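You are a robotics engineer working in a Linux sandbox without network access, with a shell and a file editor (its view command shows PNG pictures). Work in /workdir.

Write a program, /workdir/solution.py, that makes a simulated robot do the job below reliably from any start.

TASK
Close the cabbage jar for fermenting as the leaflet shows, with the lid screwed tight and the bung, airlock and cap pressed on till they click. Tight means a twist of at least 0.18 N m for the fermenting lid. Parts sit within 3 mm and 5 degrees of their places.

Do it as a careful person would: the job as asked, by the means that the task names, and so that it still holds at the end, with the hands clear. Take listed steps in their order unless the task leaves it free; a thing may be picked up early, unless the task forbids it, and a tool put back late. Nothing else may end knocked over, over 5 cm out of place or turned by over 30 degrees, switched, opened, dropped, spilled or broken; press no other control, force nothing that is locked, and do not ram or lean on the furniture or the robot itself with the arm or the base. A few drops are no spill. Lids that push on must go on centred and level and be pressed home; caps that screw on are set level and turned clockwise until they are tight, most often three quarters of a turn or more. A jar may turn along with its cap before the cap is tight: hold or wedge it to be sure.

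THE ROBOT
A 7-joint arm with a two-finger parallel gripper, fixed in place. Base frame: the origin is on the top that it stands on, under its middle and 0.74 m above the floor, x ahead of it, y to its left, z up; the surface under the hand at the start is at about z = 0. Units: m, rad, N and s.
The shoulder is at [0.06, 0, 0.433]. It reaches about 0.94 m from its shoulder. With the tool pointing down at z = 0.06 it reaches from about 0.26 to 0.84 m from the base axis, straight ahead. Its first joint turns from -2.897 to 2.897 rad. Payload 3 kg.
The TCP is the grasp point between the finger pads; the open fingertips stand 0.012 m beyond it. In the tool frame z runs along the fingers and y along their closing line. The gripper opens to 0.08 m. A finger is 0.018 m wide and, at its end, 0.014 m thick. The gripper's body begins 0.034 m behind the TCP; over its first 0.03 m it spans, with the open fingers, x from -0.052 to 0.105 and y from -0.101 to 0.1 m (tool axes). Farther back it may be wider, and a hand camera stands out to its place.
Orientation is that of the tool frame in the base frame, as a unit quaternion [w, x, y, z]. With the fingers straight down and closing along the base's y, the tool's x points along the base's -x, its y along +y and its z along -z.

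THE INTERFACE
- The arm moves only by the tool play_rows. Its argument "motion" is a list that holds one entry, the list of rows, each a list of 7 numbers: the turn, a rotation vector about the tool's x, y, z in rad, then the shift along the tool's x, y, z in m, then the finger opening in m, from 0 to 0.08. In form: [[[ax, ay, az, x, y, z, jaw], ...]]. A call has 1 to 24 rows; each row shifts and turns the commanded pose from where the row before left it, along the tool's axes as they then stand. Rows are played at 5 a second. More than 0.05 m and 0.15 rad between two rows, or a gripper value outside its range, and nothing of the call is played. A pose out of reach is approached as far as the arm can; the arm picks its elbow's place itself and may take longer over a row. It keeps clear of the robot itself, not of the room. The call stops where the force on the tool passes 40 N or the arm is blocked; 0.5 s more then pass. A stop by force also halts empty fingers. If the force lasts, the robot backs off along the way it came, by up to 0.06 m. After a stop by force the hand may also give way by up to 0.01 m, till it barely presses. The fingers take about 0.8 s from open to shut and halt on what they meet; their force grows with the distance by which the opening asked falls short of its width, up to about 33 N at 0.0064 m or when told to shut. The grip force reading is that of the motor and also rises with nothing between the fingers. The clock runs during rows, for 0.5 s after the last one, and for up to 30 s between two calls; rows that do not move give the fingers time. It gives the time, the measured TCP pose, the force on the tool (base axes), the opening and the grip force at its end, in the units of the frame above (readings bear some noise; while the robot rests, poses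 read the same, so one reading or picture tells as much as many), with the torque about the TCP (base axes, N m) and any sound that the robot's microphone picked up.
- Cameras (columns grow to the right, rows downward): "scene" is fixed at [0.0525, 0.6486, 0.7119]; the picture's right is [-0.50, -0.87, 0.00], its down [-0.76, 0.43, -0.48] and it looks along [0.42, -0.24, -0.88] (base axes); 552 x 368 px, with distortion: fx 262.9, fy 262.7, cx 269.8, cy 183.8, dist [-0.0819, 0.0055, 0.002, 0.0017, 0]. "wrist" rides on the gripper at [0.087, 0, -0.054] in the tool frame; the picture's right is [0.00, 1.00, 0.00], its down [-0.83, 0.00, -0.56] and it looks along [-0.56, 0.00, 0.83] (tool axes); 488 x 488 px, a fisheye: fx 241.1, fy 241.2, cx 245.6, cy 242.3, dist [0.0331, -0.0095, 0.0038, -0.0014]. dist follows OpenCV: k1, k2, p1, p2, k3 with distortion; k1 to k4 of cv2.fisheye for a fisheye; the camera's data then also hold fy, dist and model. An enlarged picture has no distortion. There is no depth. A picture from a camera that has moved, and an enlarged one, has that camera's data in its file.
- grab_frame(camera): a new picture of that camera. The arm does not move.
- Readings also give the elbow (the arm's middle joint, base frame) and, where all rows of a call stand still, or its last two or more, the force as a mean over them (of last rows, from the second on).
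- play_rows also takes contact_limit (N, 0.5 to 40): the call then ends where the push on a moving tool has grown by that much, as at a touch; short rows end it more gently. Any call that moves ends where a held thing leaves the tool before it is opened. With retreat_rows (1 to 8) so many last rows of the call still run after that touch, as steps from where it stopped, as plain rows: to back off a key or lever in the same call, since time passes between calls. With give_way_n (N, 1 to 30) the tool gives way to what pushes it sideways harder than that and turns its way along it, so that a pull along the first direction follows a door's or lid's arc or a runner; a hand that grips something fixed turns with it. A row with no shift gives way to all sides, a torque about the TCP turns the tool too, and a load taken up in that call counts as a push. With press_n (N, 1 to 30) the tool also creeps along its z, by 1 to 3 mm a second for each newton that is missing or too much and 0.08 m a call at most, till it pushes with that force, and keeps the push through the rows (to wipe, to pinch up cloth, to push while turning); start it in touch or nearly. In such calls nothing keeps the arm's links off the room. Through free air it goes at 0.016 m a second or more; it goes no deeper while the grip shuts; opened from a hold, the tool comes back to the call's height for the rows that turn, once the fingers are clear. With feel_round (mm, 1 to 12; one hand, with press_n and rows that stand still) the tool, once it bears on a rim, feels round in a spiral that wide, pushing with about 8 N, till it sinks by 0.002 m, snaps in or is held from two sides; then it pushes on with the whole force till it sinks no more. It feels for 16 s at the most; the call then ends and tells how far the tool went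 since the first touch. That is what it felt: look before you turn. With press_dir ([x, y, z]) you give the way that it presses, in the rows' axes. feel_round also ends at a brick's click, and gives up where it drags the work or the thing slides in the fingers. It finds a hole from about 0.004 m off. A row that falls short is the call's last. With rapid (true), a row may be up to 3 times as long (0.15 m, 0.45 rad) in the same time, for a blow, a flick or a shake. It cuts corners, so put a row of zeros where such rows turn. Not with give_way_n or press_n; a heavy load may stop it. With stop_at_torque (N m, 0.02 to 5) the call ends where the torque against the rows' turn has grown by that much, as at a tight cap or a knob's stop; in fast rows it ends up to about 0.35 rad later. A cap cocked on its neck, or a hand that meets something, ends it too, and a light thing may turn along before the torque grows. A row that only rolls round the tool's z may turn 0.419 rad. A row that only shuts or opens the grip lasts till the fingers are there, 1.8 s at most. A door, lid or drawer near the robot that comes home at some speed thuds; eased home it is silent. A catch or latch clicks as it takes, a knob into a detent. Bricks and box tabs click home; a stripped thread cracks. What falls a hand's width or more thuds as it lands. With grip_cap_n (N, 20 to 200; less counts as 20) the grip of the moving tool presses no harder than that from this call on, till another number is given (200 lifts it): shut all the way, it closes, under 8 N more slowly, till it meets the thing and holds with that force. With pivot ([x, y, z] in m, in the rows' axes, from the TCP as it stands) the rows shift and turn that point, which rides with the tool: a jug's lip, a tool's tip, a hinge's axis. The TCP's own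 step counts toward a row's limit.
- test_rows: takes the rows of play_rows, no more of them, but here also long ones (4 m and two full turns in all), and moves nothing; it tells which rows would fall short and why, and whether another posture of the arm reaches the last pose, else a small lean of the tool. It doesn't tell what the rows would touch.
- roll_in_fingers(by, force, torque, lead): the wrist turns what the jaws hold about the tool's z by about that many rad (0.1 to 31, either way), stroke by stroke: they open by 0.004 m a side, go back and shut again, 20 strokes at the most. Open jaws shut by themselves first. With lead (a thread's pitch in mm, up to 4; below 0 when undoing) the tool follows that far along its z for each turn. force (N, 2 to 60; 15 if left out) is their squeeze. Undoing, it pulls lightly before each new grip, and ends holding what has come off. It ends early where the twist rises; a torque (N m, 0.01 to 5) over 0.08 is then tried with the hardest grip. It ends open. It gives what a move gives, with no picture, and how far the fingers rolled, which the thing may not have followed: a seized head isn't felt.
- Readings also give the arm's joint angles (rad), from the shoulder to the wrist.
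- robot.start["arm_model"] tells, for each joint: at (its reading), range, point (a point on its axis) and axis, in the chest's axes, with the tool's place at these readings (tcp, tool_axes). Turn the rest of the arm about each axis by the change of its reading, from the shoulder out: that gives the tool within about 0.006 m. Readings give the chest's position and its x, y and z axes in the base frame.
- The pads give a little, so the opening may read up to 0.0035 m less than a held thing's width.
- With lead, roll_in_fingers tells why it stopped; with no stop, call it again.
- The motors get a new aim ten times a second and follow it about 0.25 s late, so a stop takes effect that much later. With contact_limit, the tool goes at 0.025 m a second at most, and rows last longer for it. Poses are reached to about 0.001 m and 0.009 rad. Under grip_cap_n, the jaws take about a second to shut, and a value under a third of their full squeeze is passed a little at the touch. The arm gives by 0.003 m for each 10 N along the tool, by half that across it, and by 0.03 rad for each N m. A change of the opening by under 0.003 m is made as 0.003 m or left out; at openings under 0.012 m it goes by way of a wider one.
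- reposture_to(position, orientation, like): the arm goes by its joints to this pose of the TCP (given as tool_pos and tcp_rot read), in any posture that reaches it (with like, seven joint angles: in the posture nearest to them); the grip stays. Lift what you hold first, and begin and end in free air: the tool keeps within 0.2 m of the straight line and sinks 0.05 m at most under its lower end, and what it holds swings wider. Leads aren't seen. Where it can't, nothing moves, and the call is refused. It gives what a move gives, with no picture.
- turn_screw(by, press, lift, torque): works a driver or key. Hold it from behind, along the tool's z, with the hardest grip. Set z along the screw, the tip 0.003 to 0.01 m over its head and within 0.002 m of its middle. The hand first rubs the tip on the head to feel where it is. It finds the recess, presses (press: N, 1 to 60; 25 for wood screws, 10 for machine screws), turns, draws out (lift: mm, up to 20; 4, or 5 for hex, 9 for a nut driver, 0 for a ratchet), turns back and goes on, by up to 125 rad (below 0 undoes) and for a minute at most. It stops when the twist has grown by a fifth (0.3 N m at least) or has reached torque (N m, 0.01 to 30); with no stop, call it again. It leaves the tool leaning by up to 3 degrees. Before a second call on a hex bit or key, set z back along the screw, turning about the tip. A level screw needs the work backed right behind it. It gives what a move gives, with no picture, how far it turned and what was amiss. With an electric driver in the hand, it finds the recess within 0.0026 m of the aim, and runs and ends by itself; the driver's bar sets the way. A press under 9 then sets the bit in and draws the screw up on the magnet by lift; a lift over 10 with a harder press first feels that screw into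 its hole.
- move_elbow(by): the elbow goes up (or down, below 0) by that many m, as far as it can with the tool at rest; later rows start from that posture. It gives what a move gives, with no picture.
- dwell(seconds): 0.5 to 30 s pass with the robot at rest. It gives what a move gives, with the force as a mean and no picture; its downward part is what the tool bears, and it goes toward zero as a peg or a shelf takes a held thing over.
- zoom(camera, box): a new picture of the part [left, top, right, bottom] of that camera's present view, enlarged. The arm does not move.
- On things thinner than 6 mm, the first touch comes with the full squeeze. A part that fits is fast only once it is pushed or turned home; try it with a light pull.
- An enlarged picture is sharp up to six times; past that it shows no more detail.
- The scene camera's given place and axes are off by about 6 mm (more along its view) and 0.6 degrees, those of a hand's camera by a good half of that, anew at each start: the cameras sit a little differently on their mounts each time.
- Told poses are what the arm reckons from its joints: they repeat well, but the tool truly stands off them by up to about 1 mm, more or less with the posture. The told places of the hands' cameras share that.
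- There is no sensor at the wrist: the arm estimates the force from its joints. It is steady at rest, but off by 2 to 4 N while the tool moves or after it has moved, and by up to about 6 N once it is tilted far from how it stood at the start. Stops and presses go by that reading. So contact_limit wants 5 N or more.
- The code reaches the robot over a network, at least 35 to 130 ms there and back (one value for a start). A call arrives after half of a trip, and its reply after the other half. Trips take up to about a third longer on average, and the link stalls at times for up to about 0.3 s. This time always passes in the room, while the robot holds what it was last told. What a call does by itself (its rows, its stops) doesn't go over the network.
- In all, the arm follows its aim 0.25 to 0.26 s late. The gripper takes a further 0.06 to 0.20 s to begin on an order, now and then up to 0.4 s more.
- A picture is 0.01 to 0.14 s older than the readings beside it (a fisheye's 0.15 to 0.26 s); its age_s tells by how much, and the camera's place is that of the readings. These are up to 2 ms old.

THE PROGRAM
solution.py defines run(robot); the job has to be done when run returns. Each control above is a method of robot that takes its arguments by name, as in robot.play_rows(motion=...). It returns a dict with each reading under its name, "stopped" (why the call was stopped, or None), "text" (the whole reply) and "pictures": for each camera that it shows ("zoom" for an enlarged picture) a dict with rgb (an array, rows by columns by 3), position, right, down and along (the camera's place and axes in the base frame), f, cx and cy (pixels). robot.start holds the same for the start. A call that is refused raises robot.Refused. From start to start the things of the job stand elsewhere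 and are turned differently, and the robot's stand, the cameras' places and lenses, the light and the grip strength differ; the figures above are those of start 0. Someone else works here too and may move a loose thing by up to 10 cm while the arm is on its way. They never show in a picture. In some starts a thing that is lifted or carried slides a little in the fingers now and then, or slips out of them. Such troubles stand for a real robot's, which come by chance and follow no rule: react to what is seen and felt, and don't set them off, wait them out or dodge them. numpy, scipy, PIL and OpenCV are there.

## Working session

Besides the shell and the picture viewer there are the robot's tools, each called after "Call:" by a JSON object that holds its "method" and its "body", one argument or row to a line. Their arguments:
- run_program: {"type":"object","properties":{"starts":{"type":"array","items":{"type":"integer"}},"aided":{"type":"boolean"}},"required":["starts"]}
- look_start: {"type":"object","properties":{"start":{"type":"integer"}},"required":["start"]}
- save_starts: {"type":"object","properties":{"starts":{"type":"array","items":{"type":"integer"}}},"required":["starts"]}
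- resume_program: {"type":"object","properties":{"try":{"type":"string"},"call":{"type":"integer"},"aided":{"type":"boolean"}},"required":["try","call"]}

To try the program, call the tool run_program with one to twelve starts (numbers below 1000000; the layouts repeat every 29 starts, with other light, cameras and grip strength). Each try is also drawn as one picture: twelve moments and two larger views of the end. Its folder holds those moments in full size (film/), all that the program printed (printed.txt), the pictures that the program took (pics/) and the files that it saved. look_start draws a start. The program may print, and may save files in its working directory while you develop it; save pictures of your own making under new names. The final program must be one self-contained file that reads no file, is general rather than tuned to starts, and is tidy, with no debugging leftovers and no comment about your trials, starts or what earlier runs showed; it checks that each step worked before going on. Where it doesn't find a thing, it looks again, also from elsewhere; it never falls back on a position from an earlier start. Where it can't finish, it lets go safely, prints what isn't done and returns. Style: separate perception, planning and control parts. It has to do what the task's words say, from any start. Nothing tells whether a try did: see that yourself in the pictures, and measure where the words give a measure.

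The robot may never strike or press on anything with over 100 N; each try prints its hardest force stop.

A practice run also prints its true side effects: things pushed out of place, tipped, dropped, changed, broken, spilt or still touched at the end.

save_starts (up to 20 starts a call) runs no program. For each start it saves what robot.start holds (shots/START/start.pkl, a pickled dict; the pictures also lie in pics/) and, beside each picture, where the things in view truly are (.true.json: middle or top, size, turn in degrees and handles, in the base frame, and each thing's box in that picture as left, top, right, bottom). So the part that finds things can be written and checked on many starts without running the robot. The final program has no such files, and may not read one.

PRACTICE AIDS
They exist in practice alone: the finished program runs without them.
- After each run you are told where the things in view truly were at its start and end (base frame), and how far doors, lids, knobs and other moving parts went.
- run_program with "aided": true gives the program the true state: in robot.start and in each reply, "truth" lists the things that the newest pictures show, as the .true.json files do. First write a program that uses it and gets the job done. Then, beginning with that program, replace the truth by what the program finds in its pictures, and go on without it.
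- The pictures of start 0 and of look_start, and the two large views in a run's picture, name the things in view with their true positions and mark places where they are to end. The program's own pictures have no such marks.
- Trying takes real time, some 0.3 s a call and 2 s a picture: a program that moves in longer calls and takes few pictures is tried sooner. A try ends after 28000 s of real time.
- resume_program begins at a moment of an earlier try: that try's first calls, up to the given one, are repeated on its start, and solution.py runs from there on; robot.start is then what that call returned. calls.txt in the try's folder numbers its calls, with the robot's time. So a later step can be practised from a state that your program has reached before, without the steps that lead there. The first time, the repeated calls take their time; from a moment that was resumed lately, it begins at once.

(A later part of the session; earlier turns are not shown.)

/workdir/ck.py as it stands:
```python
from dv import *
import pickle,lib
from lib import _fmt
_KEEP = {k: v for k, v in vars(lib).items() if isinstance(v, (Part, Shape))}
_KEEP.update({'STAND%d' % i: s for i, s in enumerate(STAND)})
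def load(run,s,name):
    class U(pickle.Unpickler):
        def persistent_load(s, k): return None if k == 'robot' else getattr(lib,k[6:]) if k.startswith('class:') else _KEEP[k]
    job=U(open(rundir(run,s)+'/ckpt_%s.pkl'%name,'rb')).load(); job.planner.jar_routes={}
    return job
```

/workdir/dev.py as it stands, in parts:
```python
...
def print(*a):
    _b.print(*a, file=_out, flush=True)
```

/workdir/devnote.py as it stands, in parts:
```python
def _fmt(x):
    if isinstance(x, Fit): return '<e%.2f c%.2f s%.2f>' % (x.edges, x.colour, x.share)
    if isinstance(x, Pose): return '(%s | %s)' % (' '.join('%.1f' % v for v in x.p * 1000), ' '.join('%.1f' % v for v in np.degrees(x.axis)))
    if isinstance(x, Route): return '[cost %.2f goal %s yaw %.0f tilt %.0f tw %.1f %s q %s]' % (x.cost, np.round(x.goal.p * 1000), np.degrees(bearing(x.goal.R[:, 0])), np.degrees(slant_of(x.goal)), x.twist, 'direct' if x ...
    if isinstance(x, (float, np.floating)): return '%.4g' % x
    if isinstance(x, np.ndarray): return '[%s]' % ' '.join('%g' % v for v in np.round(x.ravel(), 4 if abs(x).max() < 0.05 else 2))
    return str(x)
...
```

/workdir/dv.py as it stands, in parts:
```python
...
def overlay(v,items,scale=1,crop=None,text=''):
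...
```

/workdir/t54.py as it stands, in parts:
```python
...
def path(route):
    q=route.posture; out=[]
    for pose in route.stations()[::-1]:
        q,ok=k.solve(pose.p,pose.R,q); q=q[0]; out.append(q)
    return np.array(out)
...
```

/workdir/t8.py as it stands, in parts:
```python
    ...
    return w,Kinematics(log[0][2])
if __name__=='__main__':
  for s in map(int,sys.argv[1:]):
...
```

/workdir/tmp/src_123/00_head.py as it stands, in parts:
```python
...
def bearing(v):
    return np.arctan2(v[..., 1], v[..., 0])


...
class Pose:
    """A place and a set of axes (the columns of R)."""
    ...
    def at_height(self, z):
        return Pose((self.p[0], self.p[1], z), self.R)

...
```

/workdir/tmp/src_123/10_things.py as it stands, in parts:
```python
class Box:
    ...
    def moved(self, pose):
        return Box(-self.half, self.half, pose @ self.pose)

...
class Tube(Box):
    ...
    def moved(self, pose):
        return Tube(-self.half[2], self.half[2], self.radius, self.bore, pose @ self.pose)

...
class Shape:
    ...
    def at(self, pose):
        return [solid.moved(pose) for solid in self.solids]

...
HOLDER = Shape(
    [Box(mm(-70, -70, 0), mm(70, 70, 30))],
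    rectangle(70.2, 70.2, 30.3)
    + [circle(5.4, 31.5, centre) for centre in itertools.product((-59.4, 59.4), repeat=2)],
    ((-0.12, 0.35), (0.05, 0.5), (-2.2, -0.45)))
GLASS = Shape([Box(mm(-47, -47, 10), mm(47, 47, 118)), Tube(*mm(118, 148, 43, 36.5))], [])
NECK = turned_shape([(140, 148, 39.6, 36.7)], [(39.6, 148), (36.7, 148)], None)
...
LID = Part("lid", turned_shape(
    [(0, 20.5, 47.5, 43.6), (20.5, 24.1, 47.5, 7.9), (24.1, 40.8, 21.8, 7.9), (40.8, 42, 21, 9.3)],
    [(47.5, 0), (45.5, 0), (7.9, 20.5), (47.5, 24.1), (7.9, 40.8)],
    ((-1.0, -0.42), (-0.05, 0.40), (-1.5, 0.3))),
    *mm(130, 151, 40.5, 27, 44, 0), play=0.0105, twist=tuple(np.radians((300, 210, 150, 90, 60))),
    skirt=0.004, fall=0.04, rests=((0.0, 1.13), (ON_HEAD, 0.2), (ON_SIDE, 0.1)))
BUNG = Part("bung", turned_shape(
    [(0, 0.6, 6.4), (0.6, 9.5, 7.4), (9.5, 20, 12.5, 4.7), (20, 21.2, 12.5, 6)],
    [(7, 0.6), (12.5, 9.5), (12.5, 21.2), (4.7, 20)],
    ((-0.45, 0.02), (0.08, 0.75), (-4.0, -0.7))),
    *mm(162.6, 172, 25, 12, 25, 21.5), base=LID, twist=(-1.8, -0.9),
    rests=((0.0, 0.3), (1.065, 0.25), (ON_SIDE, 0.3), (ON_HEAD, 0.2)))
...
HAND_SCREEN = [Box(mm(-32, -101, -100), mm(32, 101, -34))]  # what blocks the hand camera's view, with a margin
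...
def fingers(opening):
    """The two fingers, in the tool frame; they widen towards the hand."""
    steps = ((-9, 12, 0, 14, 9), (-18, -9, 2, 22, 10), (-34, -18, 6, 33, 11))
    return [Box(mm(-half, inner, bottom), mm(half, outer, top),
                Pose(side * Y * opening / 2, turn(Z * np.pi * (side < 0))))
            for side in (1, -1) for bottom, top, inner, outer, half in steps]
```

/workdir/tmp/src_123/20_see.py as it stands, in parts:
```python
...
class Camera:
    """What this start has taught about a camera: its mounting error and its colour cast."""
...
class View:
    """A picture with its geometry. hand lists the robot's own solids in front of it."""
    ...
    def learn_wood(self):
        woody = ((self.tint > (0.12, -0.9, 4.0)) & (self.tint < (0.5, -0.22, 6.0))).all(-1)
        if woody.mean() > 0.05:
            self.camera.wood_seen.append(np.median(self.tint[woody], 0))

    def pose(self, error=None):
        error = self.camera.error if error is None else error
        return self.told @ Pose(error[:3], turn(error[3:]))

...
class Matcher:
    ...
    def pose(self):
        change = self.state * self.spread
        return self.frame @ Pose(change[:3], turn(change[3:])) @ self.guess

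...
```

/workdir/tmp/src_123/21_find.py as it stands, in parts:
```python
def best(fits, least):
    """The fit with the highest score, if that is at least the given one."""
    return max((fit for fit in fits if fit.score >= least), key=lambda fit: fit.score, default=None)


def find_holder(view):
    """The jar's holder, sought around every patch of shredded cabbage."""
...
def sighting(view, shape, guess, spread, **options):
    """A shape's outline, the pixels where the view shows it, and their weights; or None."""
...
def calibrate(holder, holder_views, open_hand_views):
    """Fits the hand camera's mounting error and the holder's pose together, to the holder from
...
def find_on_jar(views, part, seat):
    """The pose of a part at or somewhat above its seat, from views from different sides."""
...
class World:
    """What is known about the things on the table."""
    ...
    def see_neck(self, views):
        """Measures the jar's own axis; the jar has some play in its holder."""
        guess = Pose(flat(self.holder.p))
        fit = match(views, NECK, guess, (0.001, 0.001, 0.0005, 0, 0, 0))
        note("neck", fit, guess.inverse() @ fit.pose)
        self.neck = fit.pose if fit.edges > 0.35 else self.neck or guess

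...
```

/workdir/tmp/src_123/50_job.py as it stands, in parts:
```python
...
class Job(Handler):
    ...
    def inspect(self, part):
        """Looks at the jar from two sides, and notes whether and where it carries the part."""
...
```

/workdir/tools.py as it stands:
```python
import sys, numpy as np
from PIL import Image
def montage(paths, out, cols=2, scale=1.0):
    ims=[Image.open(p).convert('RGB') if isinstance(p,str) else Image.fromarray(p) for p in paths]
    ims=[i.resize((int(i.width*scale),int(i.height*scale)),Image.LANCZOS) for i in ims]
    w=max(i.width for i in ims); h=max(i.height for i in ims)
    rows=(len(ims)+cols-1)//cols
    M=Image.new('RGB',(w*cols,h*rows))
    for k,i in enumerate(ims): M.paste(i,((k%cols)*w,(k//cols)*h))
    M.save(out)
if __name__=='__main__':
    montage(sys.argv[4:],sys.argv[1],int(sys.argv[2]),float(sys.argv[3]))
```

```bash
cd /workdir && cat src/31_plan.py
```

```text
@dataclass
class Route:
    """A way down to a goal at one orientation: from top, at carrying height, by way of near."""
    goal: Pose
    lead: np.ndarray            # from the goal to near
    opening: float              # of the fingers
    cost: float = 0.0
    twist: float = 0.0          # the hand can turn this far clockwise about the upright at the goal
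    direct: bool = True         # a part taken this way can go on the jar without a new grip
    aside: float = 0.0          # the hand stands this far off the part; the fingers slide it over as they shut
    gap: float = 0.0            # between the hand at the goal and the nearest obstacle
    rise: np.ndarray = None     # from near to top
    path: np.ndarray = None     # the joint angles at each of the stations

    @property
    def near(self):
        return self.goal + self.lead

    def stations(self):
        """Poses along the way, from the far end of the twist up to the top."""
        angles = np.linspace(self.twist, 0, 1 + int(2.2 * abs(self.twist)))[:-1]
        return ([self.goal.turned(-Z * angle) for angle in angles]
                + [self.goal + self.lead * share for share in (0, 0.33, 0.67, 1)]
                + [self.near + self.rise * share for share in (0.15, 0.3, 0.5, 0.75, 1)])


@functools.lru_cache
def hand_points(opening):
    return np.concatenate([solid.skin(0.012) for solid in HAND_BODY]
                          + [solid.skin(0.005) for solid in fingers(opening)])


def load_points(part, hold):
    """Points on a held part, in the tool frame; hold is the tool's pose in the part's frame."""
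    return hold.local(np.concatenate([solid.skin(0.008) for solid in part.shape.solids]))


def clearance(points, solids):
    """The least distance from some points to some solids, counted up to 0.05."""
    middle = (points.min(0) + points.max(0)) / 2
    reach = norm(points - middle).max() + 0.05
    return min([0.05] + [solid.distance(points).min() for solid in solids if solid.distance(middle) < reach])


def sieve(routes, solids, most=4000):
    """Drops the routes at whose goal the hand plainly lies in a solid, and thins out the rest if they are many."""
    places = np.reshape([route.goal.p for route in routes], (-1, 3))
    axes = np.reshape([route.goal.R for route in routes], (-1, 3, 3))
    alive = np.arange(len(routes))
    for point in np.concatenate([solid.skin(0.035) for solid in HAND_BODY]):
        alive = alive[distance(solids, places[alive] + axes[alive] @ point) > 0]
    return [routes[i] for i in alive[::1 + len(alive) // most]]


def slant_of(hold):
    """The tilt of the hand on a part that stands upright; positive with the camera lifted."""
    return np.arctan2(hold.R[2, 0], -hold.R[2, 2])


def fingertip_drop(tilt):
    return 0.012 * np.cos(tilt) + 0.009 * abs(np.sin(tilt))


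def hand_drop(tilt):
    """How far below the TCP the lowest point of the tilted hand is."""
    x, _, z = hand_points(0.08).T
    return (np.multiply.outer(np.cos(tilt), z) - np.multiply.outer(np.sin(tilt), x)).max(-1)


YAWS = np.arange(24) * np.pi / 12
TILTS = (0.0, 0.1, -0.1, 0.2, -0.2, 0.3, -0.3, 0.4, -0.4, 0.52, -0.52, 0.7, -0.7, 0.85, 1.0)
RELEASE_TILTS = np.arange(-0.7, 1.49, 0.02)
# The lowest heights of the TCP at which both hand and wrist stay off the table.
RELEASE_HEIGHTS = np.maximum(hand_drop(RELEASE_TILTS) + 0.003, 0.072 - WRIST * np.cos(RELEASE_TILTS))


def grip_height(part, tilt):
    """How far above the foot of an upright part the TCP takes it."""
    return max(part.grip, part.floor + fingertip_drop(tilt) + 0.001)


@functools.lru_cache
def standing_grips(part):
    """Grips on an upright part: the tool's pose in the part's frame, the opening on the way, and a cost."""
    return [(Pose(R=turn(Z * yaw)) @ Pose((0, offset, grip_height(part, tilt)), hand_down(0.0, tilt)),
             part.width + 0.016, 0.8 * abs(tilt))
            for yaw, tilt, offset in itertools.product(YAWS, TILTS, {part.offset, -part.offset})]


@functools.lru_cache
def skirt_grips(part):
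    """The same for a part that lies open side up: one finger goes in, and the hand leans along the wall."""
    return [(Pose(0.002 * Z, turn(Z * yaw) @ turn(Y * np.pi))
             @ Pose(side * Y * (part.radius - part.skirt / 2), hand_down(0.0, tilt)), part.skirt + 0.016, 0.0)
            for yaw, tilt, side in itertools.product(YAWS, (-0.78, -0.7, -0.64, -0.58, -0.3, 0, 0.4), (1, -1))]


@functools.lru_cache
def any_grips(part, lean, fine=False):
    """The same for a part at any lean; best across its axis, else askew. The fine choice is for tight corners."""
    yaws = np.arange(72) * np.pi / 36 if fine else YAWS
    tilts = np.arange(-0.5, 1.35, 0.1) if fine else (-0.52, -0.43, -0.35, -0.18, 0, 0.18, 0.35, 0.6, 0.7, 0.8, 0.9, 1)
    pose, grips = part.resting(np.zeros(3), lean), []
    skin = pose @ np.concatenate([solid.skin(0.002) for solid in part.shape.solids])
    heights = (part.grip, 0.67 * part.height, 0.5 * part.height, 0.15 * part.height)
    shifts = (0, 0.004, -0.004) if fine else (0,)
    for yaw, tilt, along, shift, offset in itertools.product(yaws, tilts, heights, shifts, {part.offset, -part.offset}):
        skew = abs(np.sin(yaw) * np.sin(lean))
        if skew > 0.1 and (tilt > 0.65 or along == part.grip) and not fine:
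            continue
        tool = Pose(pose @ (Z * along) + shift * heading(yaw), hand_down(yaw, tilt)) @ Pose(Y * offset)
        lowest = hand_drop(tilt) + 0.0035 + 0.021 * (part is AIRLOCK and skew > 0.9)
        tool = tool.at_height(max(tool.p[2], lowest))
        x, y, z = tool.local(skin).T
        between = y[(abs(x) < 0.01) & (z < 0.013) & (abs(y) < 0.05)]
        on_pads = y[(abs(x) < 0.008) & (abs(z) < 0.007) & (abs(y) < 0.05)]
        if len(on_pads) and 0.9 * part.width < np.ptp(between) < min(0.071, np.ptp(on_pads) / 0.85 + 0.001):
            cost = 0.4 * abs(tilt) + 2.5 * skew ** 2 + 20 * abs(along - 0.65 * part.height) + 80 * abs(shift)
            grips.append((pose.inverse() @ tool @ Pose(Y * (between.min() + between.max()) / 2),
                          round(min(np.ptp(between) + 0.015, 0.08), 3), cost + 4 * part.thinness(along)))
    return grips


@dataclass
class Release:
    """How a held part is let go on the table."""
    rank: int       # of the rest that it then takes, among the part's rests
    risk: float     # 0 if it is set right into that rest, 1 if it only just falls into it
    tilt: float     # of the hand
    height: float   # of the TCP


def best_release(part, hold):
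    """The release that brings a held part into the best rest that the tilt of the hand allows."""
    up = np.stack([np.sin(RELEASE_TILTS), 0 * RELEASE_TILTS, -np.cos(RELEASE_TILTS)], 1)
    held = hold.inverse()
    leans = np.arccos(np.clip(up @ held.axis, -1, 1))
    touching = part.foot_height(leans) - up @ held.p
    heights = np.maximum(touching, RELEASE_HEIGHTS)
    for rank, (lean, tolerance) in enumerate(part.rests):
        risks = (abs(leans - lean) / tolerance) ** 2 + ((heights - touching) / part.fall) ** 2
        i = (risks + 0.01 * abs(RELEASE_TILTS)).argmin()
        if risks[i] < 1 or rank == len(part.rests) - 1:
            return Release(rank, risks[i], RELEASE_TILTS[i], heights[i])


def turns_over(part, hold):
    """Whether this is a grip on the skirt by which an upturned part can be tipped on to its foot."""
    return part.shows_skirt(Pose(R=hold.R @ hand_down(0.0))) and best_release(part, hold).rank == 0


def settled(part, pose):
    """The pose that a part comes to rest in when it is let go."""
    lean, _ = min(part.rests, key=lambda rest: abs(pose.lean - rest[0]) / rest[1])
    return part.resting(flat(part.middle(pose)), lean, bearing(pose.axis) * (not is_round(lean)))


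class Planner:
    """Chooses how the hand gets to things without touching anything else."""

    CARRY_HEIGHT = 0.33    # clears everything on the table
    CLUTTER_HEIGHT = 0.14  # only the leaflet and the jar stand higher
    LEAST_GAP = 0.002
    SHOULDER_ROOM = 0.285  # the wrist stays this far from the shoulder
    NEW_GRIP_COST = 2.5
    ARM_SHAPES = ((0, 0), (0.7, 0), (-0.7, 0), (0, 2.4), (0, -2.4))  # swivel of the elbow, flip of the wrist

    def __init__(self, kinematics, world):
        self.kinematics, self.world = kinematics, world
        self.jar_routes = {}  # the best route to the jar for each kind of hold
        self.mishaps = []  # goals of routes on which something went wrong

    def routes(self, wishes, avoid, graze=(), load=np.zeros((0, 3))):
        """Yields the routes among wishes that the arm can take, best first.

        Hand and load keep well clear of the solids in avoid; the hand may pass close to graze.
        """
        doubt, passed = self.world.table.doubt_reader(), []
        for route in wishes:
            points = route.goal @ hand_points(route.opening)
            if points[:, 2].min() < self.LEAST_GAP or clearance(points, graze) < self.LEAST_GAP / 2:
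                continue
            route.gap = clearance(points, avoid)
            if route.gap >= self.LEAST_GAP:
                route.cost += 0.016 / (route.gap + 0.003) + 6 * doubt(points).mean()
                route.cost += sum(np.all(np.less(route.goal.gap(goal), (0.04, 0.6))) for goal in self.mishaps)
                passed += self._rises(route, np.r_[hand_points(route.opening), load])
        waiting = []
        for route in self._reachable(passed):
            while waiting and waiting[0].cost <= route.cost:
                yield waiting.pop(0)
            hand, solids = hand_points(route.opening), [*avoid, *graze]
            if self._arm_gap(route.path, solids) <= 0 or any(
                    clearance(pose @ np.r_[hand, load], avoid) < self.LEAST_GAP
                    or clearance(pose @ hand, graze) < self.LEAST_GAP / 2 for pose in route.stations()):
                continue
            route.path = self.kinematics.retraced(route.stations(), route.path)
            gap = 0 if route.path is None else self._arm_gap(route.path, solids)
            if gap > 0:
                route.cost += 200 * max(0, 0.01 - gap)
                route.cost += 60 * max(0, -self._arm_gap(self.kinematics.drifted(route.path), STAND))
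                bisect.insort(waiting, route, key=lambda route: route.cost)
        yield from waiting

    def _rises(self, route, points):
        """The route with its ways up to carrying height, out or in to where the wrist is at ease."""
        lift = self.CARRY_HEIGHT - (route.near @ points)[:, 2].min()
        if lift <= 0:
            return [replace(route, rise=np.zeros(3))]
        wrist = flat(route.near.p - WRIST * route.near.axis - self.kinematics.foot)
        shift = np.clip(norm(wrist), 0.345, 0.74) - norm(wrist)
        ways = [(1, 0)] + [(1.8, 0), (2.2, 0.8), (2.2, -0.8)] * bool(shift > 0.03)
        return [replace(route, cost=route.cost + 0.2 * (stretch - 1),
                        rise=Z * lift + stretch * shift * heading(bearing(wrist) + swing)) for stretch, swing in ways]

    def _reachable(self, routes):
        """The routes that some posture can follow all the way, best first."""
        if not routes:
            return []
        swivels, flips = np.repeat(self.ARM_SHAPES, len(routes), 0).T
        chains, found = [route.stations() for route in routes] * len(self.ARM_SHAPES), []
        seeds = self.kinematics.seeds([poses[0] for poses in chains], swivels, flips)
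        for i, postures in self.kinematics.follow(chains, seeds).items():
            route, path = routes[i % len(routes)], self.kinematics.facing_forward(postures)
            slack = self.kinematics.slack(path).min()
            if slack > 0.03:
                cost = route.cost + 0.06 / min(slack, 0.5) + 0.4 * abs(path[:, 2]).max()
                cost += 3 * self.kinematics.winds_up(path) + 2 * bool(flips[i])
                found.append(replace(route, cost=cost, path=path))
        return sorted(found, key=lambda route: route.cost)

    def _arm_gap(self, postures, solids):
        """How far the elbow, forearm and wrist keep from some solids, the table and the shoulder."""
        joints, axes, tcp, tool = self.kinematics.chain(postures)
        elbow, wrist, flange = joints[:, 3], joints[:, 4], joints[:, 6]
        solids = [solid for solid in solids if solid not in PEDESTAL]
        balls = [(elbow + share * (wrist - elbow), 0.085) for share in (0.25, 0.5, 0.75, 1)]
        balls += [(joints[:, 2], 0.11), (elbow, 0.11)]
        balls += [(wrist + 0.085 * axes[:, 5] - back * axes[:, 4], 0.068) for back in (0, 0.1)]
        balls += [(flange - back * axes[:, 6], 0.055) for back in (0.06, 0.12)]
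        gaps = [np.minimum(distance(solids, centres), centres[:, 2]).min() - radius for centres, radius in balls]
        return min(*gaps, norm(tcp - WRIST * tool[:, :, 2] - joints[:, 0]).min() - self.SHOULDER_ROOM)

    def _gaps(self, posture, points):
        """The room around some points of the tool, and that around the arm."""
        points, solids = self.kinematics.pose(posture) @ points, self.world.screens()
        room = min(clearance(points, solids), points[:, 2].min() - self.CLUTTER_HEIGHT)
        return np.array([room, self._arm_gap(posture, solids)])

    def _passes(self, start, end, points, needed):
        """Whether the needed gaps are kept on the way from one posture to another."""
        way = np.linspace(start, end, 3 + int(abs(end - start).max() / 0.06))
        return all((self._gaps(q, points) > needed).all() for first in range(4) for q in way[first::4])

    def crossing(self, old, new, points):
        """The lowest stations of two routes between which the hand can swing over directly, counted from the top."""
        exits, entries = ([k for k in range(-5, 0) if self._gaps(route.path[k], points)[0] > 0.045]
                          for route in (old, new))
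        pairs = sorted(itertools.product(exits, entries),
                       key=lambda pair: old.stations()[pair[0]].p[2] + new.stations()[pair[1]].p[2])
        return next(((i, k) for i, k in pairs if self._passes(old.path[i], new.path[k], points, (0.038, 0))), (-1, -1))

    def _ways(self, start, end):
        """Chains of postures from one to another: straight, over a higher or wider point, or with the arm unfolded."""
        yield start, end
        here, middle, there = (self.kinematics.pose(q) for q in np.linspace(start, end, 3))
        height, outward = max(here.p[2], there.p[2]), unit(flat(middle.p - self.kinematics.foot))
        vias = [(middle.at_height(height + lift) + outward * shift, (start + end) / 2)
                for lift, shift in ((0.04, 0), (0.04, 0.1), (0.04, -0.1), (0.14, 0.05), (0.1, 0.2))]
        for pose, seed in vias + [(here.at_height(height), start)]:
            via, reached = self.kinematics.solve(pose.p, pose.R, seed)
            if reached[0]:
                yield start, via[0], end
        for swing in (0, 0.6, -0.6):
            yield start, self.kinematics.unfolded(start, swing), self.kinematics.unfolded(end, swing), end

    def transit(self, start, end, points):
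        """Hops (pose, posture) from one posture to another that keep the arm and points of the tool clear."""
        gaps = np.min([(0.045, 0.01), self._gaps(start, points), self._gaps(end, points)], 0)
        needed = np.minimum(gaps, 0.7 * gaps) - (0, 0.015)
        for way in self._ways(start, end):
            legs = list(zip(way, way[1:]))
            if all(self._passes(*leg, points, needed) for leg in legs):
                hops = [q for a, b in legs for q in np.linspace(a, b, 2 + int(abs(b - a)[:6].max() / 1.1))[1:]]
                return [(self.kinematics.pose(q), q) for q in hops]
        return None

    def _outlooks(self, wishes):
        """Routes to poses from which to take a picture, given as (pose, cost)."""
        routes = [Route(pose, np.zeros(3), 0.08, cost) for pose, cost in wishes]
        return self.routes(routes, self.world.obstacles() + self.world.jar())

    def over_table(self, azimuth, radius, inward=False):
        """Outlooks over a stretch of the table, looking away from the robot or back at it."""
        yaw, tilt = (azimuth + 0.5, -0.1) if inward else (azimuth + np.pi, 0.22)
        place = self.kinematics.foot + Z * 0.4
        return self._outlooks([(Pose(place + heading(azimuth) * (radius + shift), hand_down(yaw + swing, tilt)),
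                                10 * abs(shift) + abs(swing))
                               for shift in (0, 0.08, -0.06) for swing in (0, -1.0)])

    def over_jar(self, side):
        """Outlooks that see the jar across a corner of its holder; side counts quarter turns."""
        away = flat(self.world.holder.p - self.kinematics.foot)
        corner = bearing(self.world.holder.R[:, 0]) + np.pi / 4
        corner += np.pi / 2 * np.round(wrap(bearing(-away) + 0.1 - corner) / (np.pi / 2))
        place = self.world.holder.p + Z * (self.CARRY_HEIGHT + 0.013)
        return self._outlooks([(Pose(place + unit(away) * shift, hand_down(corner + side * np.pi / 2)), 12 * shift)
                               for shift in np.arange(0, 0.17, 0.02)])

    def to_jar(self, part, hold):
        """Routes that bring a held part to its seat."""
        seat = self.world.seat(part) + Z * part.drop
        lead = Z * (part.mouth + 0.016 - seat.p[2])
        for twist in part.twist:
            wishes = [Route(seat @ Pose(R=turn(Z * yaw)) @ hold, lead, part.width + part.ease, twist=twist)
                      for yaw in YAWS]
            yield from self.routes(wishes, self.world.obstacles(but=part), self.world.jar(), load_points(part, hold))

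    def to_part(self, part, pose, regrips=np.inf):
        """Routes to grip a loose part, best those that let it go straight on the jar.
        Grips that would need more than the given number of new grips are left out."""
        grips = (standing_grips(part) if pose.lean < 0.7 else skirt_grips(part) if part.shows_skirt(pose)
                 else any_grips(part, round(pose.lean, 3)))
        rated = [(grip, self._hold_cost(part, grip[0])) for grip in grips]
        rated = [entry for entry in rated if entry[1] < self.NEW_GRIP_COST * (regrips + 1)]
        for route in self._to_grips(part, pose, rated):
            hold = pose.inverse() @ route.goal
            if not turns_over(part, hold) or self.turning_over(part, hold, route.path[3]):
                yield route

    def to_cornered(self, part, pose):
        """Routes to any grip that gets a part out of a tight corner, if need be with the hand off to one side."""
        rated = [(grip, self._regrip_cost(part, grip[0])) for grip in any_grips(part, round(pose.lean, 3), fine=True)]
        yield from self._to_grips(part, pose, rated, sides=(0, 0.5, -0.5, 1, -1))

    def _to_grips(self, part, pose, rated_grips, sides=(0,)):
        avoid, graze, wishes = self.world.obstacles(but=part), part.shape.at(pose), []
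        (graze if part.spot(pose)[2] > 0.12 else avoid).extend(self.world.jar())
        for ((hold, opening, cost), hold_cost), side in itertools.product(rated_grips, sides):
            aside = side * (0.088 - opening) / 2
            goal, opening = pose @ hold @ Pose(Y * aside), round(min(opening + 2 * abs(aside), 0.08), 3)
            wishes.append(Route(goal, -0.055 * goal.axis, opening, cost + hold_cost + 50 * abs(aside),
                                direct=hold_cost < self.NEW_GRIP_COST, aside=aside))
        wishes, screens = sieve(wishes, avoid), self.world.screens()
        for route in wishes:
            route.cost += 1.5 * any(solid.hides(part.middle(pose), route.near @ CAMERA.p) for solid in screens)
        return self.routes(wishes, avoid, graze)

    @staticmethod
    def _kind(part, hold):
        return part, round(slant_of(hold), 2), *(hold.p @ hold.R * (1, 0, 1)).round(3)

    def rule_out(self, part, hold):
        """Notes that the arm found no way to the jar with this kind of hold."""
        self.jar_routes[self._kind(part, hold)] = None

    def _hold_cost(self, part, hold):
        """How awkward it is to get a part on the jar when it is held this way."""
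        off_best = abs(slant_of(hold) - part.slant)
        if abs(hold.R[2, 1]) < 0.05 and off_best < (0.25 if part.slant else 0.45) and hold.p[2] > part.grip - 0.002:
            kind = self._kind(part, hold)
            if kind not in self.jar_routes:
                self.jar_routes[kind] = next(self.to_jar(part, hold), None)
            if self.jar_routes[kind]:
                return min(4 * off_best + 0.5 * self.jar_routes[kind].cost, self.NEW_GRIP_COST - 0.5)
        return self._regrip_cost(part, hold)

    def _regrip_cost(self, part, hold):
        release = best_release(part, hold)
        return self.NEW_GRIP_COST * (1 + release.rank + 0.8 * release.risk)

    def to_fitted(self, part, pose):
        """Routes to take a new grip from above on a part that stands on the jar."""
        lead = Z * max(0.045, part.mouth + 0.016 - part.seat)
        for twist in part.twist:
            wishes = [Route(pose @ hold, lead, part.width + part.ease, 5 * cost, twist)
                      for hold, _, cost in standing_grips(part) if hold.lean > np.pi - 0.45]
            yield from self.routes(wishes, self.world.obstacles(but=part), self.world.jar())

    def turning_over(self, part, hold, posture):
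        """How a held part is turned over where it is, low above the table; None if there is no room for that.

        Gives the poses of the swing, those of a retreat on which the sinking fingertips let the part
        slide off them, and the route by which the hand then leaves.
        """
        start, release, hand = self.kinematics.pose(posture), best_release(part, hold), hand_points(0.04)
        laden, solids = np.r_[hand, load_points(part, hold)], self.world.obstacles(but=part) + self.world.jar()
        yaw, backs = bearing(start.R[:, 0]), np.linspace(0.015, 0.12, 8)
        goal = Pose(start.at_height(release.height).p, hand_down(yaw, release.tilt))
        swing = [start.towards(goal, share) for share in np.linspace(0, 1, 23)[1:]]
        swing = [pose + Z * max(0.0, 0.012 - (pose @ laden)[:, 2].min()) for pose in swing]
        retreat = [Pose(flat(goal.p) - back * heading(yaw) + Z * (hand_drop(tilt) + 0.005), hand_down(yaw, tilt))
                   for back, tilt in zip(backs, np.interp(backs, (0, 0.075), (release.tilt, 0.8)))]
        route = self._rises(Route(retreat[-1], 0.04 * Z, 0.04), hand)[0]
        path = self.kinematics.follow([swing + retreat + route.stations()], posture).get(0)
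        if path is None or self.kinematics.overbent(path) or self._arm_gap(path, solids) < 0:
            return None
        swept = [pose @ laden for pose in swing] + [pose @ hand for pose in retreat + route.stations()]
        doubt = self.world.table.doubt_reader()(goal @ hand).mean()
        if doubt > 0.3 or min(clearance(points, solids) for points in swept) < 0.012:
            return None
        return swing, retreat, replace(route, path=path[len(swing + retreat):])

    def to_table(self, part, hold, opening):
        """Routes that set a held part down on bare wood, as nearly upright as can be,
        at a place where it can then be gripped better."""
        release, others = best_release(part, hold), self.world.obstacles(but=part) + self.world.jar()
        spots = np.array([flat(self.world.holder.p) + reach * heading(yaw)
                          for reach in (0.17, 0.22, 0.27, 0.32) for yaw in YAWS])
        room = np.minimum(self.world.table.room(spots) + 0.03, distance(others, spots + Z * 0.02))
        costs = 8 * abs(norm(spots - self.kinematics.foot) - 0.5) - 20 * np.minimum(room, 0.14)
        for spot in spots[[i for i in np.argsort(costs) if room[i] > part.radius + 0.04][:6]]:
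            goals = [Pose(spot + Z * release.height, hand_down(yaw, release.tilt)) for yaw in YAWS]
            goals = [goal + flat(spot - part.middle(goal @ hold.inverse())) for goal in goals]
            wishes, found = [Route(goal, 0.015 * Z - 0.04 * goal.axis, opening) for goal in goals], []
            for route in self.routes(wishes, others, (), load_points(part, hold)):
                rest = settled(part, route.goal @ hold.inverse())
                if all(route.goal is not other.goal for other, _ in found):
                    found.append((route, next(self.to_part(part, rest, release.rank), None)))
                if is_round(rest.lean):
                    break
            found = [(route.cost + again.cost, route) for route, again in found if again]
            yield from (route for _, route in sorted(found, key=lambda entry: entry[0])[:3])
```

```bash
cd /workdir && ls runs/127_start316/pics/*.png | sed 's/.*\///' | sort -n | head -70 | tr '\n' ' '; sed -n 360,470p runs/127_start316/calls.txt | cut -c1-130
```

```text
000_scene.png 000_wrist.png 003_wrist.png 007_wrist.png 012_wrist.png 015_wrist.png 019_wrist.png 023_zoom.png 027_zoom.png 030_zoom.png 035_wrist.png 040_zoom.png 054_zoom.png 076_zoom.png 080_zoom.png 085_wrist.png 090_zoom.png 103_zoom.png 122_zoom.png 125_zoom.png 130_zoom.png 133_zoom.png 139_wrist.png 143_wrist.png 148_zoom.png 160_wrist.png 165_wrist.png 169_zoom.png 175_wrist.png 179_zoom.png 193_zoom.png 204_zoom.png 215_zoom.png 225_zoom.png 236_zoom.png 247_zoom.png 257_zoom.png 269_zoom.png 272_zoom.png 277_wrist.png 281_zoom.png 287_wrist.png 291_zoom.png 304_zoom.png 318_zoom.png 341_zoom.png 344_zoom.png 348_wrist.png 352_zoom.png 365_zoom.png 380_zoom.png 390_zoom.png 393_zoom.png 399_wrist.png 403_zoom.png 425_wrist.png 429_zoom.png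 442_zoom.png 452_zoom.png 462_zoom.png 473_zoom.png 483_zoom.png 493_zoom.png 504_zoom.png 514_zoom.png 524_zoom.png 534_zoom.png 555_wrist.png 559_wrist.png 564_zoom.png 360 560.2 s dwell
361 560.3 s zoom
362 563.2 s play_rows
363 564.8 s play_rows
364 565.7 s play_rows
365 566.8 s play_rows
366 568.2 s play_rows
367 577.3 s play_rows
368 579.6 s reposture_to
369 582.1 s reposture_to
370 582.2 s test_rows
371 583.5 s play_rows
372 585.0 s play_rows
373 587.5 s play_rows
374 589.3 s play_rows
375 590.3 s play_rows
376 591.6 s play_rows
377 594.2 s play_rows
378 598.2 s reposture_to
379 600.1 s reposture_to
380 600.2 s test_rows
381 601.2 s dwell
382 601.3 s grab_frame
383 604.9 s play_rows
384 606.3 s play_rows
385 607.3 s dwell
386 607.4 s zoom
387 610.4 s play_rows
388 612.0 s play_rows
389 612.9 s play_rows
390 614.1 s play_rows
391 615.4 s play_rows
392 618.0 s play_rows
393 622.7 s reposture_to
394 622.8 s test_rows
395 623.5 s play_rows
396 624.5 s play_rows
397 625.6 s dwell
398 625.7 s zoom
399 626.8 s play_rows
400 627.5 s play_rows
401 628.3 s play_rows
402 629.1 s play_rows
403 630.8 s play_rows
404 632.1 s play_rows
405 633.4 s play_rows
406 634.2 s play_rows
407 635.3 s dwell
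408 635.3 s zoom
409 636.4 s play_rows
410 637.2 s play_rows
411 638.0 s play_rows
412 638.7 s play_rows
413 640.6 s play_rows
414 641.9 s play_rows
415 643.2 s play_rows
416 644.0 s play_rows
417 645.0 s dwell
418 645.1 s zoom
419 646.2 s play_rows
420 647.0 s play_rows
421 647.8 s play_rows
422 648.5 s play_rows
423 650.2 s play_rows
424 651.5 s play_rows
425 652.8 s play_rows
426 653.6 s play_rows
427 654.6 s dwell
428 654.7 s zoom
429 655.9 s play_rows
430 656.6 s play_rows
431 657.4 s play_rows
432 658.1 s play_rows
433 660.0 s play_rows
434 661.3 s play_rows
435 662.9 s play_rows
436 663.7 s play_rows
437 664.8 s dwell
438 664.8 s zoom
439 665.9 s play_rows
440 666.7 s play_rows
441 667.4 s play_rows
442 668.2 s play_rows
443 670.1 s play_rows
444 671.3 s play_rows
445 672.7 s play_rows
446 673.5 s play_rows
447 674.5 s dwell
448 674.8 s zoom
449 675.9 s play_rows
450 676.6 s play_rows
451 677.4 s play_rows
452 678.1 s play_rows
453 679.9 s play_rows
454 681.1 s play_rows
455 682.5 s play_rows
456 683.3 s play_rows
457 684.3 s dwell
458 684.4 s zoom
459 685.5 s play_rows
460 686.2 s play_rows
461 687.0 s play_rows
462 687.8 s play_rows
463 689.8 s play_rows
464 691.0 s play_rows
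465 692.4 s play_rows
466 693.2 s play_rows
467 694.3 s dwell
468 694.4 s zoom
469 695.4 s play_rows
470 696.2 s play_rows
```

```bash
cd /workdir && cat runs/127_start316/pics/023_zoom.json; echo; cat runs/127_start316/pics/003_wrist.json; echo; cat data.py | head -40; python - <<'E'
from tools import montage
import inspect; print(inspect.getsource(montage))
E
```

```text
{"position": [0.3584, -0.0952, 0.3934], "right": [-0.9988, 0.0488, 0.0005], "down": [0.0407, 0.826, 0.5622], "along": [0.027, 0.5615, -0.827], "f": 539.8, "cx": 244.1, "cy": 490.6, "age_s": 0.208}
{"position": [0.2711, 0.2782, 0.4677], "right": [-0.7962, 0.605, -0.0024], "down": [0.5619, 0.7408, 0.3679], "along": [0.2244, 0.2916, -0.9299], "f": 241.1, "cx": 245.6, "cy": 242.3, "fy": 241.2, "dist": [0.0331, -0.0095, 0.0038, -0.0014], "model": "fisheye", "age_s": 0.229}
import pickle,glob,numpy as np
def readlog(d):
    out=[]
    with open(d+'/log.pkl','rb') as f:
        while True:
            try: out.append(pickle.load(f))
            except (EOFError,pickle.UnpicklingError): break
    return out
def rundir(n,s): return glob.glob(f'/workdir/runs/{n:03d}_start{s}')[0]
def survey(s): return readlog(rundir(32 if s<8 else 33,s))
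def pictures(log):
    out=[]
    for name,k,r,tag in log:
        if isinstance(r,dict):
            for cam,p in (r.get('pictures') or {}).items(): out.append(dict(tag=tag,cam=k.get('camera',cam),zoom=cam=='zoom',pic=p,reply=r,truth={t['name']:t for t in r.get('truth') or []}))
    return out
def truth(log,first=True):
    T={}
    for name,k,r,tag in log:
        if isinstance(r,dict):
            for t in r.get('truth') or []:
                if first: T.setdefault(t['name'],t)
                else: T[t['name']]=t
    return T
def montage(paths, out, cols=2, scale=1.0):
    ims=[Image.open(p).convert('RGB') if isinstance(p,str) else Image.fromarray(p) for p in paths]
    ims=[i.resize((int(i.width*scale),int(i.height*scale)),Image.LANCZOS) for i in ims]
    w=max(i.width for i in ims); h=max(i.height for i in ims)
    rows=(len(ims)+cols-1)//cols
    M=Image.new('RGB',(w*cols,h*rows))
    for k,i in enumerate(ims): M.paste(i,((k%cols)*w,(k//cols)*h))
    M.save(out)
```

```bash
cd /workdir && python - <<'E'
import cv2,numpy as np
d='runs/127_start316/pics/'
ims=[cv2.resize(cv2.imread(d+n+'_zoom.png'),(460,460)) for n in ['023','027','030','076','080','122','125','390','393']]
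cv2.imwrite('tmp/m316.png',np.vstack([np.hstack(ims[i:i+3]) for i in (0,3,6)]))
E
```

```text
(no output)
```

View /workdir/tmp/m316.png

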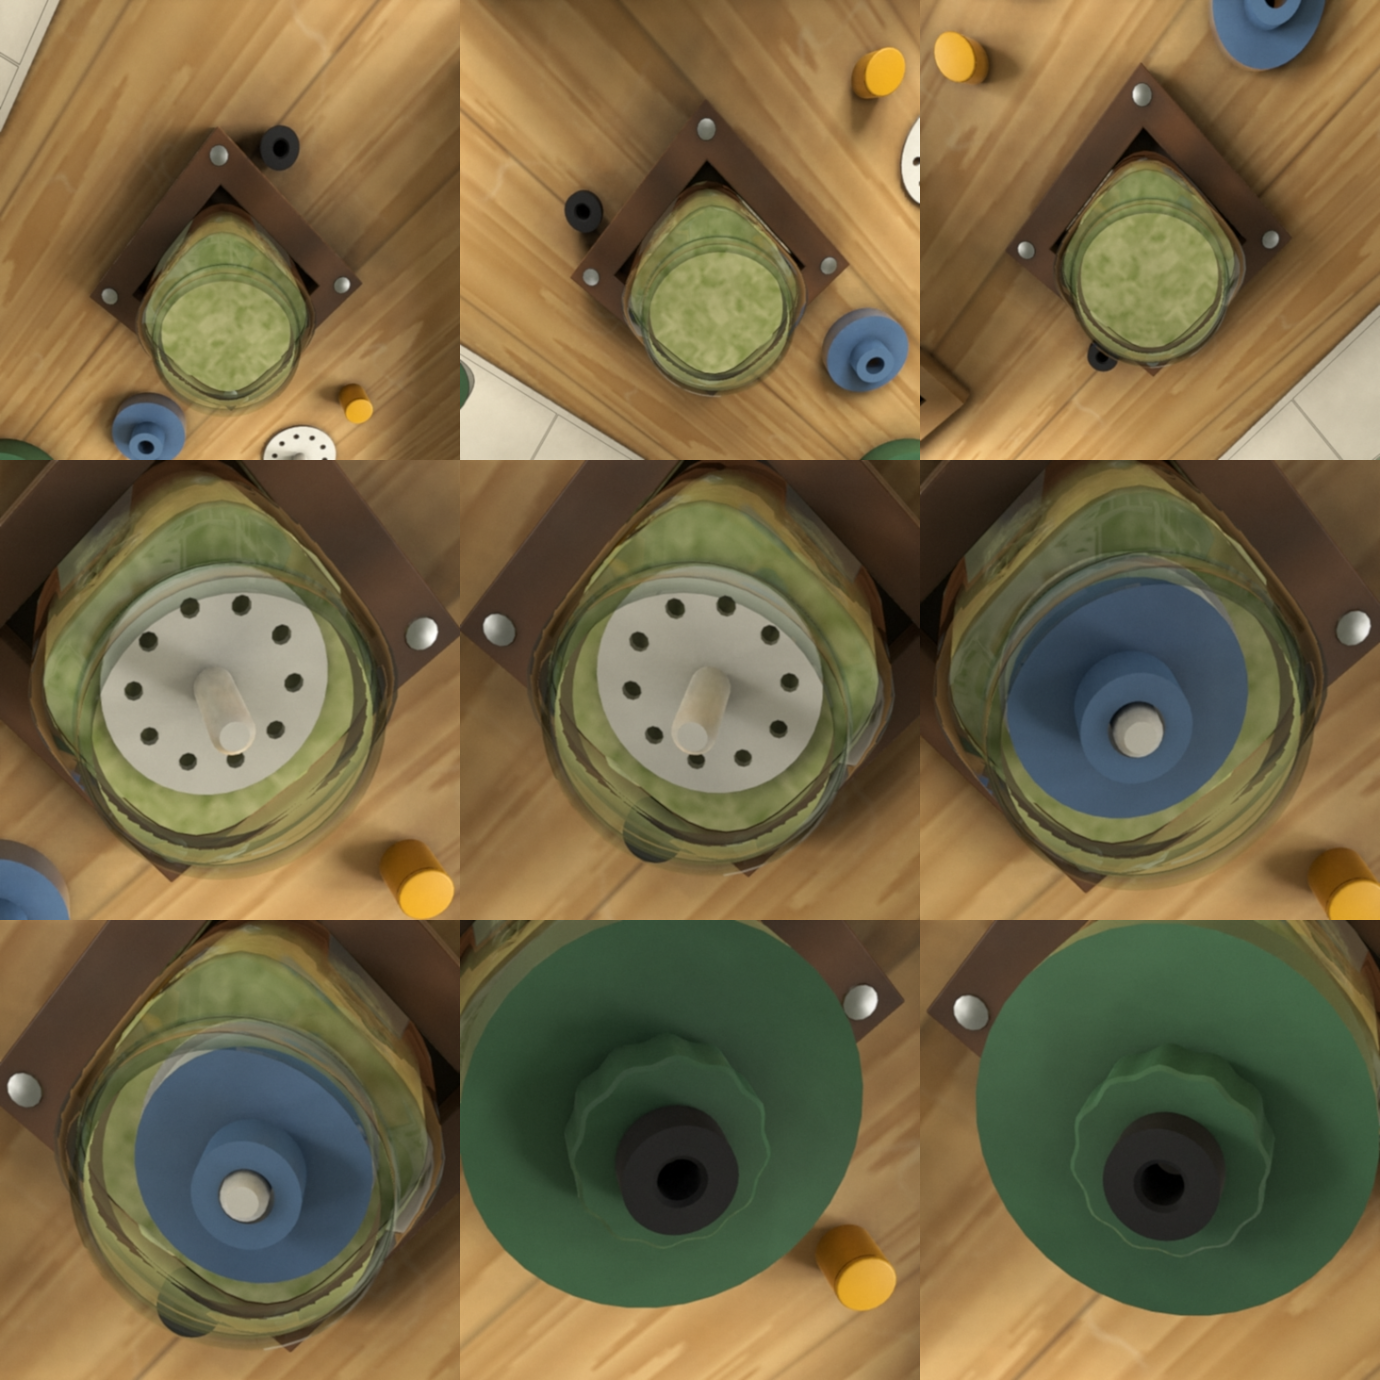

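```bash
cd /workdir && cat > t98.py <<'E'
from ck import *
import json
from PIL import Image
def pic(d,n,cam,opening=0.08):
    p=json.load(open(f'{d}/pics/{n}.json')); p['rgb']=np.array(Image.open(f'{d}/pics/{n}.png').convert('RGB'))
    v=View(p,cam); v.hand=[s.moved(v.tool) for s in HAND_SCREEN+fingers(opening)]
    if 'wrist' in n: v.learn_wood()
    return v
def names(d): return sorted((os.path.basename(f)[:-4] for f in glob.glob(d+'/pics/*.png')),key=lambda n:int(n.split('_')[0]))
def replay(d):
    cam=Camera(); N=[n for n in names(d) if 'scene' not in n]
    k=[i for i,n in enumerate(N) if 'zoom' in n][0]
    views=[pic(d,n,cam) for n in N[:k]]
    fit=find_holder(views[0]); 
    fit=best([find_holder(v) for v in views[-2:]],0) or fit
    close=[pic(d,n,cam) for n in N[k:k+3]]
    return cam,views,close,fit
if __name__=='__main__':
    d='runs/127_start316'
    cam,views,close,fit=replay(d)
    print(_fmt(fit),_fmt(fit.pose),bearing(fit.pose.R[:,0]))
    far=[sighting(v,HOLDER,fit.pose,(0.006,0.006,0.004,0.015,0.015,0.03),screens=GLASS.at(fit.pose)) for v in close]
    print([f is not None for f in far],[_fmt(v.tool) for v in close])
    h=calibrate(fit.pose,close,views); print(_fmt(h),cam.error.round(4))
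    w=World(); w.holder=h; w.see_neck(close[::2]); print(_fmt(w.neck))
    ims=[overlay(v,[(HOLDER,h,GLASS.at(h)),(NECK,w.neck)],scale=1.4) for v in close]
    vb=[pic(d,n+'_zoom',cam) for n in ('390','393')]
    seat=Pose(w.neck.p).at_height(BUNG.seat)
    p=find_on_jar(vb,BUNG,seat); print(_fmt(p))
    vl=[pic(d,n+'_zoom',cam) for n in ('341','344')]
    pl=find_on_jar(vl,LID,seat.at_height(LID.seat)); print(_fmt(pl))
    ims+=[overlay(v,[(BUNG.shape,p),(LID.shape,pl)],scale=1.4) for v in vb]
    montage(ims,'tmp/m316.png',cols=3)
E
python t98.py 2>&1 | cut -c1-220 | head -30
```

```text
Traceback (most recent call last):
  File "/workdir/t98.py", line 21, in <module>
    print(_fmt(fit),_fmt(fit.pose),bearing(fit.pose.R[:,0]))
          ^^^^
NameError: name '_fmt' is not defined
```

```bash
cd /workdir && sed -i 's/^import json/import json\nfrom lib import _fmt/' t98.py && python t98.py 2>&1 | cut -c1-220 | head -30
```

```text
<e0.51 c0.53 s0.70> (362.6 -11.3 0.0 | 0.0 0.0 57.3) 0.7393415988106643
[True, True, True] ['(362.6 -8.7 339.5 | -0.0 -0.0 -57.3)', '(364.6 -11.0 339.2 | 0.1 -0.2 -57.3)', '(362.3 -13.2 339.8 | 0.0 -0.0 -57.3)']
  .  calibrated 3 6 [np.float64(0.2768947463668495), np.float64(0.1642507346611036)]
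(364.0 3.9 -2.8 | 0.0 0.0 57.3) [-0.002   0.0037 -0.0088  0.0076  0.0116  0.0027]
  .  neck <e0.51 c0.00 s1.00> (0.2 -0.3 -0.6 | 0.0 0.0 57.3)
(364.2 3.6 -0.6 | 0.0 0.0 57.3)
  .  on jar bung <e0.85 c0.98 s1.00> (0.1 0.3 -0.7 | -0.4 1.2 57.3)
(364.3 3.9 161.9 | -0.4 1.2 57.3)
  .  on jar lid <e0.72 c0.60 s1.00> (-0.0 0.5 -2.8 | -0.0 -0.8 57.3)
(364.2 4.1 127.2 | -0.0 -0.8 57.3)
```

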